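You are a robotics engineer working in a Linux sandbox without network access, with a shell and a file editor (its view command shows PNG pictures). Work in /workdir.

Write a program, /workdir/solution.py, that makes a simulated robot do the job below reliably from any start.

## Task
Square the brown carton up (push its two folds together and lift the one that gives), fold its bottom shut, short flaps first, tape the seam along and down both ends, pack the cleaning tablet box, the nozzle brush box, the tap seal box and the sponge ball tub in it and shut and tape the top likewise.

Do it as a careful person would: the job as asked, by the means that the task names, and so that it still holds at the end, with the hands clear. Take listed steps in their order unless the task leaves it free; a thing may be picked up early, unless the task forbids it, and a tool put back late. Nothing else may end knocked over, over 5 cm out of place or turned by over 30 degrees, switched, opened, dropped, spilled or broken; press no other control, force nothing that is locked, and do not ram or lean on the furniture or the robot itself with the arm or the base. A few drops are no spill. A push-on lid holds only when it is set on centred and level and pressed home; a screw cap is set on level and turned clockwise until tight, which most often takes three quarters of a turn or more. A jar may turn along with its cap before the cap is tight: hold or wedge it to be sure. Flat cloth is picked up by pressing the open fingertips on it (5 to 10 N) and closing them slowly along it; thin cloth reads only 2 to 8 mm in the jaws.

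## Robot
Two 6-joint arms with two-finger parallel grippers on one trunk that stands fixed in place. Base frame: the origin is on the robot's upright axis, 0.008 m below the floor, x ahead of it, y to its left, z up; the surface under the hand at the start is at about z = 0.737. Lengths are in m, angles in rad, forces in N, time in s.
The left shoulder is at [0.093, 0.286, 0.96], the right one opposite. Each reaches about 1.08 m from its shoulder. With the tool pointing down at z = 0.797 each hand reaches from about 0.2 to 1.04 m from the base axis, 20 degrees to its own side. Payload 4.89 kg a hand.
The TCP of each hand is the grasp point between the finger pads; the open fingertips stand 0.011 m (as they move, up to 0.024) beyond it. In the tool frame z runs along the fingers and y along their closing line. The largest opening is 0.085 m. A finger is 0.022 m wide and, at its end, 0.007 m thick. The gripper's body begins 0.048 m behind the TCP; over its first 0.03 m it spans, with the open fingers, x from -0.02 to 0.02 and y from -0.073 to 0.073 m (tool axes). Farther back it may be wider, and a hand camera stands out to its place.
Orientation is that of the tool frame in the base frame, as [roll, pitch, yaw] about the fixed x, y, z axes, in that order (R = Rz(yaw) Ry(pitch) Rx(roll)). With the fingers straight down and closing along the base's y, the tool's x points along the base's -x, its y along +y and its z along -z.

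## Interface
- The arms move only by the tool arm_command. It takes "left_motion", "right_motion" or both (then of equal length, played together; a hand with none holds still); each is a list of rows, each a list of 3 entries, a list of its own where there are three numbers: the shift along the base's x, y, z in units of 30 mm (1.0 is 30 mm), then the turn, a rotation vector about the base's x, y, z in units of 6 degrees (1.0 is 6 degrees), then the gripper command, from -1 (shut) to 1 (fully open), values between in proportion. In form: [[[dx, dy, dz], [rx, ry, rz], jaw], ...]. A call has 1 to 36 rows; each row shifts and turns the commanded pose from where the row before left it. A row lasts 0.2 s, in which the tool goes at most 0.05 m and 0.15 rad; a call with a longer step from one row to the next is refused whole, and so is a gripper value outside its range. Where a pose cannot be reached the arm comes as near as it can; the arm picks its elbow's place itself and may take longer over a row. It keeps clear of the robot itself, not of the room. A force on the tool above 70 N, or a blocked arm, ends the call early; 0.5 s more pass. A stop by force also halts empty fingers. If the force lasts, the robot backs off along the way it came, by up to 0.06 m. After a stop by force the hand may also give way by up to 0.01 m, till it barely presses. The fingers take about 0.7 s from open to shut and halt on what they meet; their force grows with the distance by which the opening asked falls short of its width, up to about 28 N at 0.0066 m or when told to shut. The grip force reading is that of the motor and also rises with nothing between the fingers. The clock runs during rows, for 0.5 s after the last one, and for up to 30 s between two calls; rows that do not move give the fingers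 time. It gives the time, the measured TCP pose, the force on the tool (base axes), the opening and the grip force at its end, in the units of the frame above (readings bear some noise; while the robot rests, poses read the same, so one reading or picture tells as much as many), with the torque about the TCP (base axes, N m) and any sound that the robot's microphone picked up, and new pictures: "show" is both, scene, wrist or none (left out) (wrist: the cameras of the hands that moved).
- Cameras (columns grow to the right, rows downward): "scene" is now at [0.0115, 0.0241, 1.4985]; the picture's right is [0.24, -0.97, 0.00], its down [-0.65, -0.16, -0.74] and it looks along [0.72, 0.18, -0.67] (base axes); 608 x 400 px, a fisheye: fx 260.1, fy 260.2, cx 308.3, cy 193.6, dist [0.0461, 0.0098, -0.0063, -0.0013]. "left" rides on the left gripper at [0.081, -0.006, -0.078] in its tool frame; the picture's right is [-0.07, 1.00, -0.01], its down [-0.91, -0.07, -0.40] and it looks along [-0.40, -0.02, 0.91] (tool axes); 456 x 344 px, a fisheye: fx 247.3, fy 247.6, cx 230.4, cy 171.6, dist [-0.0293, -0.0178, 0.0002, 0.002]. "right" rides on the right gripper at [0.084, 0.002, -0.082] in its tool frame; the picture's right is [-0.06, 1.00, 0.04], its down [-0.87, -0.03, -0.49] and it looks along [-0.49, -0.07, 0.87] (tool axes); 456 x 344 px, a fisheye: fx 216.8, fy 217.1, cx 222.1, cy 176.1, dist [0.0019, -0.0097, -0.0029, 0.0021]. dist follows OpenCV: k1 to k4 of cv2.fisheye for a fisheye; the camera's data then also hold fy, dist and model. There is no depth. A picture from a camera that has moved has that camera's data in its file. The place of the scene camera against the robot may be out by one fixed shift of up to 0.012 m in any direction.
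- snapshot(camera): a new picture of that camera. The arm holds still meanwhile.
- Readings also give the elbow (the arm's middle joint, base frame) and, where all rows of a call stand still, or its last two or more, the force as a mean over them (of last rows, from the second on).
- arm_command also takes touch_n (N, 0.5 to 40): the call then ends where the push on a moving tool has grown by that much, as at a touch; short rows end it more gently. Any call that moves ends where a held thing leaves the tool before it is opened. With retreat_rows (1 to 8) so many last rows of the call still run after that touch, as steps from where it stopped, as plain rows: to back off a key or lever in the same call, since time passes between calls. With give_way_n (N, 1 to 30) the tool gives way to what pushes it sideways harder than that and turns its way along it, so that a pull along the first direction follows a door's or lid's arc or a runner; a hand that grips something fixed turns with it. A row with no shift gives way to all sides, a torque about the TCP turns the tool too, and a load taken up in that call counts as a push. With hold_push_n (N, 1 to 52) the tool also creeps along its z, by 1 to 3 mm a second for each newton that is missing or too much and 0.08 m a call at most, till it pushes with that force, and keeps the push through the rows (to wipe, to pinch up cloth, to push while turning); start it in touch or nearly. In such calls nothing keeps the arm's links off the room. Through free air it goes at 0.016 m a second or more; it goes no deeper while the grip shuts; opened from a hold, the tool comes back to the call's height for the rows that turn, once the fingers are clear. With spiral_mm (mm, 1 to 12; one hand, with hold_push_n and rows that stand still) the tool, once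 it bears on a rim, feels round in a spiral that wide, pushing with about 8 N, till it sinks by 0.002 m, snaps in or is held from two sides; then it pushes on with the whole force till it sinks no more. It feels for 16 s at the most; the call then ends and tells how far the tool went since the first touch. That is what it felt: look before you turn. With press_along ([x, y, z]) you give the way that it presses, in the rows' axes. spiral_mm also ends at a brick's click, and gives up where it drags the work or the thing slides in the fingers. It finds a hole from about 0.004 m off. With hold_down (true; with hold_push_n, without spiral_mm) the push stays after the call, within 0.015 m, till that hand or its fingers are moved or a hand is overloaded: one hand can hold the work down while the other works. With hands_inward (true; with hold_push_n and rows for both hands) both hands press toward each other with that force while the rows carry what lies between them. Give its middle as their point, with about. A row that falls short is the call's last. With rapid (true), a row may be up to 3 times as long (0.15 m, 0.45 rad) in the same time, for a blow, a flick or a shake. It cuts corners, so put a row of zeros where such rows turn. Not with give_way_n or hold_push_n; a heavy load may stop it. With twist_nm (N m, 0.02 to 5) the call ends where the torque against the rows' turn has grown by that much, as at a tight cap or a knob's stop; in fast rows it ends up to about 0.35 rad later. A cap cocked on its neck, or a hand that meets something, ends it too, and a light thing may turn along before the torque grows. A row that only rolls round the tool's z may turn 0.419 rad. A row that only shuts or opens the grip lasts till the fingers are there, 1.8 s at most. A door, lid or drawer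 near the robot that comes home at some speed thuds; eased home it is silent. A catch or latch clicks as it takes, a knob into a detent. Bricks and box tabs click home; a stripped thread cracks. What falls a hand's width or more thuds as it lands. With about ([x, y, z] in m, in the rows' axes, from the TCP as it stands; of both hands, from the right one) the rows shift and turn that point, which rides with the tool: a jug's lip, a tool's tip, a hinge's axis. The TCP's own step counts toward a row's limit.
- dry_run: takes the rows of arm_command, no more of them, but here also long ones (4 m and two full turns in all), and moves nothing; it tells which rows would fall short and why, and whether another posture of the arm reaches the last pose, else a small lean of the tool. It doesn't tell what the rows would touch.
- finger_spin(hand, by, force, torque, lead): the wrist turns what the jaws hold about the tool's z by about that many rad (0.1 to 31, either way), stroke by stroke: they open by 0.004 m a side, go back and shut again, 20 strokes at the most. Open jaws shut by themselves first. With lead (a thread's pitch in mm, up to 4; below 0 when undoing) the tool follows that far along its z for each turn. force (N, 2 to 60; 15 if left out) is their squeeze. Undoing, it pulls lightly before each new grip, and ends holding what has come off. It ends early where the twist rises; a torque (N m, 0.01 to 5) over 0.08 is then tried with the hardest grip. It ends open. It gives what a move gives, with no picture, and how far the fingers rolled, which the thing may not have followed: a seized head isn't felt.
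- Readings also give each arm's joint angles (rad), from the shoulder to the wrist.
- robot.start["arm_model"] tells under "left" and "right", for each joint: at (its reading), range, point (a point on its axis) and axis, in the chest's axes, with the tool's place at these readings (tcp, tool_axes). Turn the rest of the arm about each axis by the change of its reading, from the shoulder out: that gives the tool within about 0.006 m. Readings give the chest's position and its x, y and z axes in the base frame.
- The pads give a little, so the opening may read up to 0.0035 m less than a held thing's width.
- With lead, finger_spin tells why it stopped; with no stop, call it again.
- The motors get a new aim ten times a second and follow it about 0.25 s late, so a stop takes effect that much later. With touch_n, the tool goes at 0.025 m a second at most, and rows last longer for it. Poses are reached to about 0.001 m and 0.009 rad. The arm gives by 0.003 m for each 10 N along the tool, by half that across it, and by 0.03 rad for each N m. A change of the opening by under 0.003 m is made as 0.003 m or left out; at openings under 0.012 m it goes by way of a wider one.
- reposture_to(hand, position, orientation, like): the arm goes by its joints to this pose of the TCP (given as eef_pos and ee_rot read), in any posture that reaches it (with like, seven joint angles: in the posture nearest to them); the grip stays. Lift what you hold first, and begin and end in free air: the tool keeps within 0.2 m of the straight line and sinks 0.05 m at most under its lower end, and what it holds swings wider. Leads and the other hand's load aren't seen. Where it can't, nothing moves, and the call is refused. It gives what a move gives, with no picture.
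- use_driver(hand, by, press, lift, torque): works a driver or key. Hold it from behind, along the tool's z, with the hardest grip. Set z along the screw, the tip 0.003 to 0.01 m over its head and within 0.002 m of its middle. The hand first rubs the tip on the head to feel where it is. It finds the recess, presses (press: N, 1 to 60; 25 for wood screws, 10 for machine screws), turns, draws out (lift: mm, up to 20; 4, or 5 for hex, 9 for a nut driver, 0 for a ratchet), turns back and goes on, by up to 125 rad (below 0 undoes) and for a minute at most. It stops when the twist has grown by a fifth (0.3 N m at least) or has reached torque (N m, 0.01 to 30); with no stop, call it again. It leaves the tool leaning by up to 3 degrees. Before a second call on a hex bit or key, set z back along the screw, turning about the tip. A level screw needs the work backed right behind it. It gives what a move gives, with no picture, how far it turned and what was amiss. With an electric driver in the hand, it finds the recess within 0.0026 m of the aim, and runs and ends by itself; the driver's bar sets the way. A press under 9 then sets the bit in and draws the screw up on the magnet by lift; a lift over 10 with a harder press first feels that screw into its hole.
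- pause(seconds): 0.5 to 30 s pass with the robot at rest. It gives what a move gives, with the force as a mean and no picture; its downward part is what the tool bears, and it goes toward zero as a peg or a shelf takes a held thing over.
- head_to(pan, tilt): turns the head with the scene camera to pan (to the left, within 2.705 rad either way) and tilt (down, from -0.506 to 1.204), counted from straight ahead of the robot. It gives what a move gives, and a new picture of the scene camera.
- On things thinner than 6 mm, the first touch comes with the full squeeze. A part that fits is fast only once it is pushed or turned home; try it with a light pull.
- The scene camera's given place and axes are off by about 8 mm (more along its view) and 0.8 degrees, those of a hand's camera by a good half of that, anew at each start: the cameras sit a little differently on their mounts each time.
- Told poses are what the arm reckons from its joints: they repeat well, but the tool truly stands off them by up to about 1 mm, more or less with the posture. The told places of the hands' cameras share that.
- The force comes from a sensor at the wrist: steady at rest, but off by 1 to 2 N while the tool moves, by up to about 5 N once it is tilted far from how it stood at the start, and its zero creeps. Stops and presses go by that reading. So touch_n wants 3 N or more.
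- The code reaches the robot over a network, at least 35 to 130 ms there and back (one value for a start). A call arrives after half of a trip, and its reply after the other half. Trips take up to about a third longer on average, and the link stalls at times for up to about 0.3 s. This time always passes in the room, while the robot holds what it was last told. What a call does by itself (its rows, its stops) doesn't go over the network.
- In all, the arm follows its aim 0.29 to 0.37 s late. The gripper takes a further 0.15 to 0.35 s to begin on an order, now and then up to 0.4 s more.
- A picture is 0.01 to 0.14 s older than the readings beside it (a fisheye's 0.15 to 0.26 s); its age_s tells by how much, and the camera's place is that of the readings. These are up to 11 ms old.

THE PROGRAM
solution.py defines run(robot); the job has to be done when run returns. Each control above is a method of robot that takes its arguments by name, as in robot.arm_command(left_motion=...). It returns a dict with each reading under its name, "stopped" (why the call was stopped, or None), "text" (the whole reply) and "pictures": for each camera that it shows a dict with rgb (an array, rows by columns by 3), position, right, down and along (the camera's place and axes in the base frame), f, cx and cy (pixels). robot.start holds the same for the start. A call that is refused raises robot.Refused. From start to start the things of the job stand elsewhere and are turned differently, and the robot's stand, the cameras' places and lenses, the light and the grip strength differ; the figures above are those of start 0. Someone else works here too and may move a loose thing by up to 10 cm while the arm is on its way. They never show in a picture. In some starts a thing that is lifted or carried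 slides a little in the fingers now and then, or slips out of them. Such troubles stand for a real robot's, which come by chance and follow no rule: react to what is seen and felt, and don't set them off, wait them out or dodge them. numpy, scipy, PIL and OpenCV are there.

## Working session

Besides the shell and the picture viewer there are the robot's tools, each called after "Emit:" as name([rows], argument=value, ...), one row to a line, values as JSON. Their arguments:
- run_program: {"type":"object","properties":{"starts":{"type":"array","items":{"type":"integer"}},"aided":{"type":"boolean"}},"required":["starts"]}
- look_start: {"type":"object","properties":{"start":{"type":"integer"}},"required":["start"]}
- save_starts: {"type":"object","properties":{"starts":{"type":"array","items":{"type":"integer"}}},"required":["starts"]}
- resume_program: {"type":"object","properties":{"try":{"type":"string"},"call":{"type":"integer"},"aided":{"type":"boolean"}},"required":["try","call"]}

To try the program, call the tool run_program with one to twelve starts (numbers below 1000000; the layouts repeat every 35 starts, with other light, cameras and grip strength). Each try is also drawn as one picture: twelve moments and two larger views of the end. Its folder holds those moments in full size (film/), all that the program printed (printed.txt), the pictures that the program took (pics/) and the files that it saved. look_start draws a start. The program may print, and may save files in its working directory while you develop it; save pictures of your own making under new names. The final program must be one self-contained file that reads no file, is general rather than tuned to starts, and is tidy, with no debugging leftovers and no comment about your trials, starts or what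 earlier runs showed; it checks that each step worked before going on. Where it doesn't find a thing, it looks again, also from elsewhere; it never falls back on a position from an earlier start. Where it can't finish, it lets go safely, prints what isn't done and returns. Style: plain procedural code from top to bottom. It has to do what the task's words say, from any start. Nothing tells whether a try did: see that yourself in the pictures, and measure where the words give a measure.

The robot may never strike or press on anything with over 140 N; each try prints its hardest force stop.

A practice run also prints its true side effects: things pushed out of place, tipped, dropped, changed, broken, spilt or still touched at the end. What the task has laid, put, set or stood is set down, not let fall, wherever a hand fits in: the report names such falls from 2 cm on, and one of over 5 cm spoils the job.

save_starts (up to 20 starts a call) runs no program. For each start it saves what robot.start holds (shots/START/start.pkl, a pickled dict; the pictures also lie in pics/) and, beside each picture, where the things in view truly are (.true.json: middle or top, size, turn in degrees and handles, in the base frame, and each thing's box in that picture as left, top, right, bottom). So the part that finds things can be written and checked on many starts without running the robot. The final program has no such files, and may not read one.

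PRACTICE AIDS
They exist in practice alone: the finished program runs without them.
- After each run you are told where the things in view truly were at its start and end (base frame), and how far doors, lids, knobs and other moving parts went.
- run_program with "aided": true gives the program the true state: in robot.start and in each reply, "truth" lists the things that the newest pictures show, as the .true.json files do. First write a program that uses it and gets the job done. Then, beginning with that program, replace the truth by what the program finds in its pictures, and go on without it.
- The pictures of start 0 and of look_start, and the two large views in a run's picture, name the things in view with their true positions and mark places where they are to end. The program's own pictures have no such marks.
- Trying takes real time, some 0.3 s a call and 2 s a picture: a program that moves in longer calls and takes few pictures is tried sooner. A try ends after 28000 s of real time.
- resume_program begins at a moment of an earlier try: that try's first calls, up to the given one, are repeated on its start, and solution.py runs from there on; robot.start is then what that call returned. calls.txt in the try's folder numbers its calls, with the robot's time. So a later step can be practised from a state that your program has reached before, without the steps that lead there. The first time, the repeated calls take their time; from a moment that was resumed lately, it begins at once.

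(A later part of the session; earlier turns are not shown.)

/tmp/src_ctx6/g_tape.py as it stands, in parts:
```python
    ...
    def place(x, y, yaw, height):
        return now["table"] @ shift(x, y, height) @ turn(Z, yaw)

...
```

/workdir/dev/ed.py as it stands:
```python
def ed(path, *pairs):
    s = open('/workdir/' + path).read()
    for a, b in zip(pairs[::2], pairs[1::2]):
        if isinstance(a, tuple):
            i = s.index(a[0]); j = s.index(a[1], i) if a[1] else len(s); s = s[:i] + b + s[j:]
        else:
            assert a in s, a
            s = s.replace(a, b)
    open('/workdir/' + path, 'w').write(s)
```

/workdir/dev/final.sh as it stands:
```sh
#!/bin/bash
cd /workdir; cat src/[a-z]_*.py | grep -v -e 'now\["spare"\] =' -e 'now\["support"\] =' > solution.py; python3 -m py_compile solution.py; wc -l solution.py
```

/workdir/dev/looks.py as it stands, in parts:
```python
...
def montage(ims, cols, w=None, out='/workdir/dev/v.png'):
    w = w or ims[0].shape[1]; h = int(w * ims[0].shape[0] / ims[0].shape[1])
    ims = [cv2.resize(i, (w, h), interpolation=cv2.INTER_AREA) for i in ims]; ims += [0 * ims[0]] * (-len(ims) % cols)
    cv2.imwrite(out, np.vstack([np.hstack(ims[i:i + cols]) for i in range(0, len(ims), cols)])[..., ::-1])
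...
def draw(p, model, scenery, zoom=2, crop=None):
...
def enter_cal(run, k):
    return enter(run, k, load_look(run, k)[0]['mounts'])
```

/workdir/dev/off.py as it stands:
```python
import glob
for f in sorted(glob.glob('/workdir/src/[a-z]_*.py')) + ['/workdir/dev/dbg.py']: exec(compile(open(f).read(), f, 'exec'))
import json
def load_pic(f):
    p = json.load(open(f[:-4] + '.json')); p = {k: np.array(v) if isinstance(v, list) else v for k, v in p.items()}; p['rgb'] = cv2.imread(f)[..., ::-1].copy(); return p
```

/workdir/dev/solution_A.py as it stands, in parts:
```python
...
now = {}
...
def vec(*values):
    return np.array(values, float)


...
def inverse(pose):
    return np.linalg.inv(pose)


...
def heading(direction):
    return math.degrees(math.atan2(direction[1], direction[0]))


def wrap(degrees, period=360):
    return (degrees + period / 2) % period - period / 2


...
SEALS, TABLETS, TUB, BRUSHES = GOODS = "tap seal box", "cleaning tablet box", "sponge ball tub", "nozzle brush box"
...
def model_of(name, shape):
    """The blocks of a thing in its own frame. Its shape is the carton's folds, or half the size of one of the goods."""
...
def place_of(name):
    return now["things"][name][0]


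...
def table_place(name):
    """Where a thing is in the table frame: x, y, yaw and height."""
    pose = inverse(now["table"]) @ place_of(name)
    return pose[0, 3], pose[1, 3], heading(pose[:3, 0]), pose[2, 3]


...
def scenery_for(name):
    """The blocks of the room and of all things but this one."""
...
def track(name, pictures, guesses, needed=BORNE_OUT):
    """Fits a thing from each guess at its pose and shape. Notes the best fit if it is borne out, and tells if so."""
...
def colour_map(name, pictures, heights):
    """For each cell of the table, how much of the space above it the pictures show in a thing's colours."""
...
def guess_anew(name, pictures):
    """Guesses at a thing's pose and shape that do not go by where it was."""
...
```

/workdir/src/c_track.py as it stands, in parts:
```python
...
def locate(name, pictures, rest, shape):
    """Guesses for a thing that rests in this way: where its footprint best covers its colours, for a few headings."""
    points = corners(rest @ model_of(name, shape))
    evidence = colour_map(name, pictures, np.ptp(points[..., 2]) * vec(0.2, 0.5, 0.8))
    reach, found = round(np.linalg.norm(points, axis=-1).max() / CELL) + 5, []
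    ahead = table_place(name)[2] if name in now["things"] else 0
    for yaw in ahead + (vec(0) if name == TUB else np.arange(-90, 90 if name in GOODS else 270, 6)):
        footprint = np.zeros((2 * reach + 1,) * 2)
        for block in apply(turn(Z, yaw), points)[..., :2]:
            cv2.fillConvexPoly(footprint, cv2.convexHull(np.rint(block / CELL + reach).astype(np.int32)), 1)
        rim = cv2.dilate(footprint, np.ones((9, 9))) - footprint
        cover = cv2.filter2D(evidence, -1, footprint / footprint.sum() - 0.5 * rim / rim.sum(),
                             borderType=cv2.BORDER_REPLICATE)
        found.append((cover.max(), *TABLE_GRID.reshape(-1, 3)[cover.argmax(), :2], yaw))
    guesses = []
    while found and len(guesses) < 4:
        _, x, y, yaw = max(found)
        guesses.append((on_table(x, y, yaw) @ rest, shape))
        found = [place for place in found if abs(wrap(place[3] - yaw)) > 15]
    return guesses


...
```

View /workdir/dev/v.png

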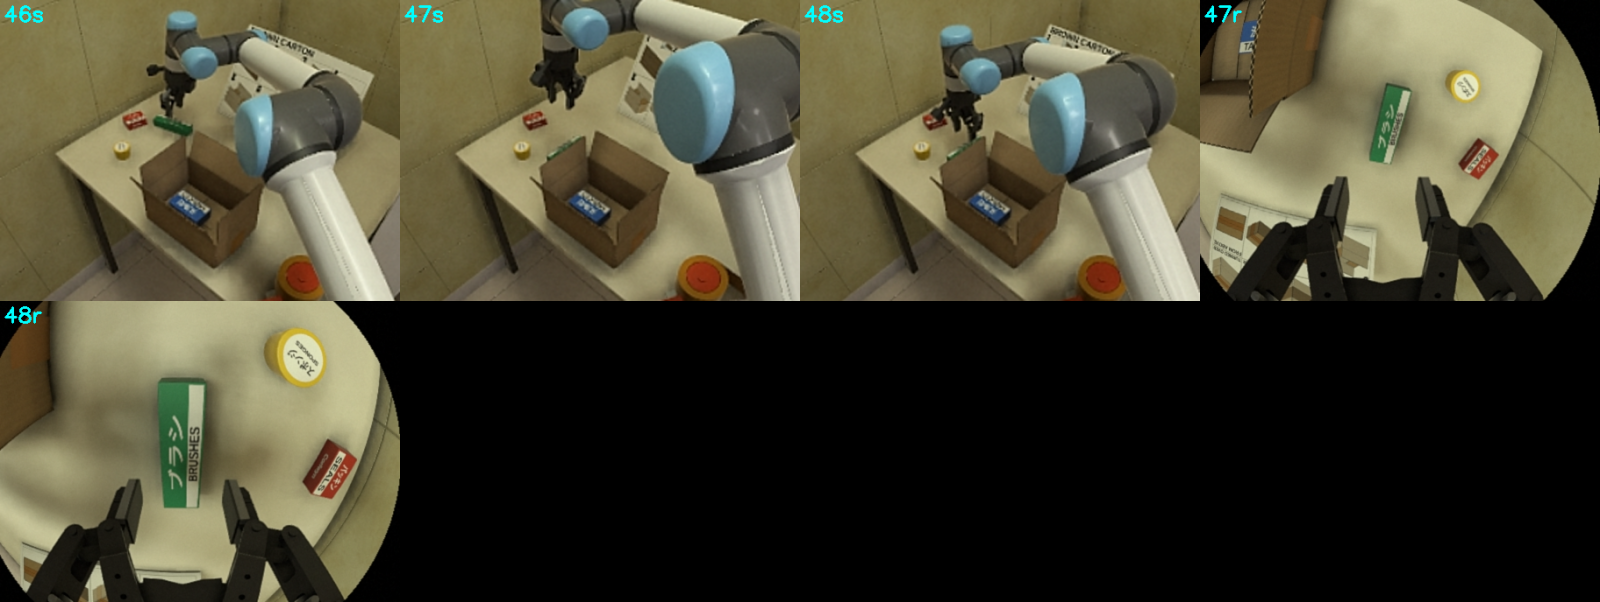

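```bash
cd /workdir && export OMP_NUM_THREADS=1 OPENBLAS_NUM_THREADS=1 && cat dev/looks.py | head -60; cat dev/v5.py
```

```text
exec(open('/workdir/dev/off.py').read())
def load_look(run, k):
    n, x = pickle.load(open('/workdir/runs/%s/look%03d.pkl' % (run, k), 'rb'))
    for p in x['pictures'].values():
        p['rgb'] = cv2.imdecode(p['rgb'], 1)
        for key in ('position', 'right', 'down', 'along'): p[key] = np.array(p[key], float)
    return n, x
def count(run): return len(glob.glob('/workdir/runs/%s/look*.pkl' % run))
def montage(ims, cols, w=None, out='/workdir/dev/v.png'):
    w = w or ims[0].shape[1]; h = int(w * ims[0].shape[0] / ims[0].shape[1])
    ims = [cv2.resize(i, (w, h), interpolation=cv2.INTER_AREA) for i in ims]; ims += [0 * ims[0]] * (-len(ims) % cols)
    cv2.imwrite(out, np.vstack([np.hstack(ims[i:i + cols]) for i in range(0, len(ims), cols)])[..., ::-1])
def label(im, t): im = im.copy(); cv2.putText(im, t, (4, 24), 0, .8, (0, 255, 255), 2); return im
exec(open('/workdir/dev/aid.py').read().split('def see(name)')[0])
def enter(run, k, mounts=None):
    """Puts now into the state of that look; returns extra, pictures and the true (pose, shape) of the things."""
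    n, x = load_look(run, k); now.clear(); now.update(n); upgrade(); now['mounts'] = mounts or dict.fromkeys(CAMERAS, np.eye(4))
    TRUTH.clear(); TRUTH.update(x['truth'])
    class R: n = max([t['n'] for t in TRUTH.values()] + [0])
    now['robot'] = R; T = {k: (P, b[0][1]) for k, (P, b) in true_things().items() if k != 'carton leaflet'}
    try: T['carton'] = true_carton()
    except Exception: pass
    return x, [prepared(c, p) for c, p in x['pictures'].items()], T
def upgrade():
    now.setdefault('doubt', 0)
    if 'shapes' not in now:
        now['shapes'] = {"carton": now['folds'], "gun": vec(), "leaflet": vec(), **{name: vec(*SIZES[name]) / 2 for name in GOODS}}; now['things'].pop('carton leaflet')
        now['shapes'].update({k: now['things'][k][1][0][1] for k in GOODS if k in now['things']})
    now['folds'] = now['shapes']['carton']
def draw(p, model, scenery, zoom=2, crop=None):
    im = cv2.resize(p['rgb'], None, fx=zoom, fy=zoom, interpolation=cv2.INTER_CUBIC); m = into_camera(p) @ model
    o, s, a, side = outline(m, into_camera(p) @ scenery, .008); k = in_sight(p, (m[o] @ s)[:, :3, 0]); o, s, side = o[k], s[k], side[k]; px = (project(p, (m[o] @ s)[:, :3, 0])[0] + .5) * zoom - .5
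    for q, t in zip(px, side): cv2.circle(im, tuple(np.rint(q * 16).astype(int)), 20, (0, 255, 0) if t else (0, 255, 255), -1, cv2.LINE_AA, 4)
    if crop and len(px):
        c = (px.min(0) + px.max(0)) / 2; r = int((px.max(0) - px.min(0)).max() * 1.15) + 10
        im = cv2.resize(cv2.getRectSubPix(im, (r, r), tuple(map(float, c))), (crop, crop), interpolation=cv2.INTER_AREA)
    elif crop: im = cv2.resize(im, (crop, crop))
    return im
def true_mounts(run):
    """Camera corrections from the true places of the carton."""
    import os; f = '/workdir/runs/%s/mounts.pkl' % run
    if not os.path.exists(f):
        P = []
        for k in range(2, min(count(run), 30) + 1):
            x, ps, T = enter(run, k)
            if 'carton' in T and not now['held']: P += [dict(p, m=T['carton'][0] @ model_of('carton', T['carton'][1])) for p in ps]
        M = {}
        for c in CAMERAS:
            v, q = fit([p for p in P if p['camera'] == c], lambda v, p: inverse(p['told'] @ mount_of(v)) @ p['m'], vec(*[.006] * 3, *[.01] * 3) * (1 + (c == 'scene')), room_model(now['table']))
            M[c] = mount_of(v); print(run, c, (v[:3] * 1000).round(1), np.degrees(v[3:]).round(2), q.round(2))
        pickle.dump(M, open(f, 'wb'))
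    return pickle.load(open(f, 'rb'))
sys.path.insert(0, '/workdir/dev'); from lay import truth
def enter_start(s):
    class R: start = pickle.load(open('/workdir/shots/%d/start.pkl' % s, 'rb'))
    begin(R); now['table'] = table_of(s)
    T = {k: (P, b[0][1]) for k, (P, b) in true_things(truth(s % 35)).items() if k != 'carton leaflet'}; T['carton'] = flat_frame(s) @ shift(.075, 0, .0061), vec(2, *[0] * 8)
    return [prepared(c, R.start['pictures'][c]) for c in CAMERAS], T
import os, warnings; warnings.simplefilter('ignore')
def runname(a): return os.path.basename(sorted(glob.glob('/workdir/runs/%s*' % a))[0])
# overlays: what was noted after the look (top) and the truth (bottom)
exec(open('/workdir/dev/looks.py').read())
run = runname(sys.argv[1]); k = int(sys.argv[2]); name = sys.argv[3] if len(sys.argv) > 3 else 'carton'
name = next(n for n in ('carton', 'gun', *GOODS) if n.startswith(name))
n1 = load_look(run, min(k + 1, count(run)))[0]; x, ps, T = enter_cal(run, k); rows = []
if name in n1['things']: rows.append((n1['things'][name][0], n1['shapes'][name]))
if name in T: rows.append((T[name][0], T[name][1] if name != 'gun' else vec()))
print(x['by'], [r[1].round(2) for r in rows])
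montage([draw(p, P @ model_of(name, s), scenery_for(name), crop=400) for P, s in rows for p in ps], len(ps))
```

```bash
cd /workdir && export OMP_NUM_THREADS=1 OPENBLAS_NUM_THREADS=1 && cat > /tmp/a.py <<'EOF'
exec(open('/workdir/dev/looks.py').read())
run='100_start200'
for k in (46,47,48):
    x, ps, T = enter_cal(run, k); name=BRUSHES
    print(k,'before',np.round(table_place(name),3), 'true', (inverse(now['table'])@T[name][0])[:3,3].round(3))
    print(track(name, ps, [(place_of(name), now['shapes'][name])] + guess_anew(name, ps)), np.round(table_place(name),3))
EOF
python3 /tmp/a.py
```

```text
46 before [  0.325   0.657 104.629   0.012] true [0.325 0.658 0.013]
True [  0.326   0.66  104.074   0.013]
47 before [  0.326   0.66  103.872   0.013] true [0.231 0.585 0.013]
True [ 0.434  0.788 38.416  0.013]
48 before [  0.231   0.586 179.297   0.013] true [0.231 0.585 0.013]
True [  0.231   0.586 179.396   0.013]
```

```bash
cd /workdir && export OMP_NUM_THREADS=1 OPENBLAS_NUM_THREADS=1 && cat > /tmp/a.py <<'EOF'
exec(open('/workdir/dev/looks.py').read())
run='100_start200'
x, ps, T = enter_cal(run, 47); name=BRUSHES
G=guess_anew(name, ps)
for g,s in G: q=inverse(now['table'])@g; print(q[:3,3].round(3), heading(q[:3,0]))
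ev=colour_map(name, ps, .026*vec(.2,.5,.8))
_fit=fit
def fit(*a):
    v,s=_fit(*a); print(v.round(3), s.round(2)); return v,s
print(track(name, ps, [(place_of(name), now['shapes'][name])] + G), np.round(table_place(name),3))
montage([draw(p, place_of(name) @ model_of(name, now['shapes'][name]), scenery_for(name)) for p in ps]+[cv2.cvtColor(np.uint8(np.clip((ev+.2)*255,0,255)),cv2.COLOR_GRAY2RGB)], 3, 640)
EOF
python3 /tmp/a.py
```

```text
[0.235 0.585 0.   ] 175.87191607163638
[0.235 0.58  0.   ] 13.871916071636377
[0.235 0.58  0.   ] 157.87191607163638
[0.43  0.775 0.   ] 37.87191607163638
[0.235 0.585 0.   ] -94.12808392836362
[0.235 0.58  0.   ] 175.87191607163638
[0.235 0.58  0.   ] 13.871916071636377
[-0.014 -0.02  -0.293 -0.008] [0.09 0.06 0.06 0.07]
[ 0.004 -0.     3.428 -0.   ] [0.77 0.56 0.58 0.65]
[-0.005  0.    -6.07  -0.012] [0.62 0.53 0.5  0.61]
[ 0.005  0.001 10.874 -0.01 ] [0.5  0.4  0.35 0.51]
[ 0.011  0.007  0.516 -0.01 ] [0.62 0.83 0.76 0.74]
[-0.005  0.005 -0.297 -0.016] [0.04 0.2  0.09 0.13]
[ 0.007  0.003  4.02  -0.063] [0.65 0.58 0.59 0.63]
[ -0.008  -0.001 -13.263  -0.059] [0.63 0.59 0.59 0.63]
True [ 0.434  0.788 38.388  0.013]
```

View /workdir/dev/v.png

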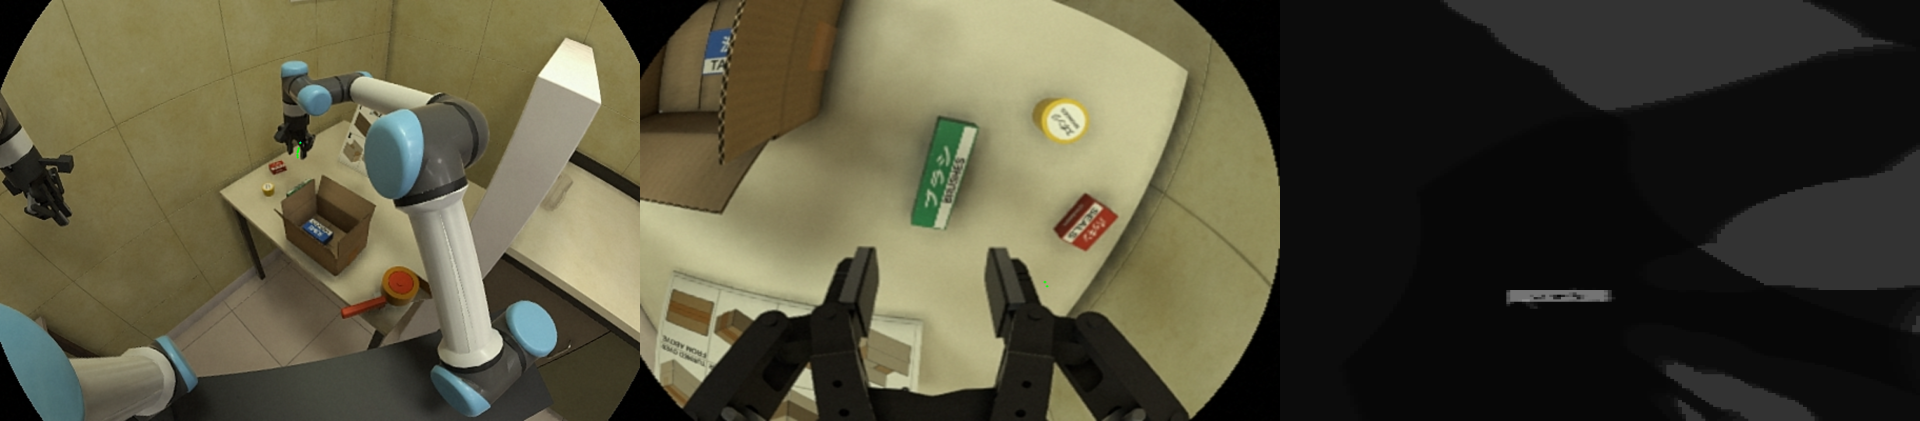

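```bash
cd /workdir && export OMP_NUM_THREADS=1 OPENBLAS_NUM_THREADS=1 && python3 - <<'EOF'
exec(open('dev/ed.py').read())
ed('src/c_track.py',
'''    guesses = []
    while found''','''    guesses, least = [], max(found)[0] / 2
    while found''',
'if abs(wrap(place[3] - yaw)) > 15]','if abs(wrap(place[3] - yaw)) > 15 and place[0] > least]')
EOF
python3 /tmp/a.py | tail -1; (python3 dev/v9.py 100_start200 100_start201 100_start108 100_start210 100_start211 100_start212 > /tmp/a.log 2>&1 &); python3 dev/v9.py 100_start214 100_start215 100_start216 100_start217 100_start218 100_start219 2>&1; sleep 20; cat /tmp/a.log
```

```text
True [  0.231   0.586 179.3     0.013]
100_start214
100_start215
  survey cle True [ 2.  0. -1.] 2 [-6. -3. -2.] [64 64 63 64 47 52 53]
  survey noz True [-1.  1. -1.] 0 [-6. -2. -2.] [64 62 62 38 55 59]
100_start216
true_K resid 0.1352766921054096
  survey tap True [ 1.  0. -2.] 1 [-4. -3. -2.] [71 67 67 42 42 58 59]
  survey noz True [ 0. -0. -1.] 1 [-4. -1. -1.] [64 63 63 64 25 58 56]
100_start217
  survey noz True [-1.  1. -1.] 0 [-4. -1. -1.] [86 87 87 64 31 70 72]
100_start218
  survey spo True [ 3.  0. -1.] 0 [ 0.  0. -2.] [59]
100_start219
true_K resid 0.13046423529797613
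100_start200
  survey noz True [-0. -0. -0.] 0 [-4. -1. -1.] [67 66 63 65 32 51 51]
100_start201
true_K resid 0.12360551041201506
  survey spo True [ 3. -1. -1.] 0 [ 1.  1. -2.] [73]
100_start108
true_K resid 0.12831839845350212
  56 noz True [ 2. -2. -1.] 0 [-4. -2. -1.] [56 54 48 42  8 52 46]
  57 noz True [ 3. -3. -1.] 0 [-7. -2. -1.] [57 56 55 45 35  8 49 48]
100_start210
100_start211
  survey noz True [-0.  1.  0.] 0 [-5. -2. -1.] [85 85 86 86 23 65 67]
100_start212
  51 noz True [ 1. -1. -0.] -1 [-4. -1. -1.] [66 66 64 51 13 59 58]
  52 noz True [ 1. -1. -0.] 0 [-4. -1. -1.] [74 74 73 73 10 61 50]
```

```bash
cd /workdir && dev/final.sh; cp solution.py dev/solution_A.py; awk 'length>120' solution.py
```

```text
2024 solution.py
```

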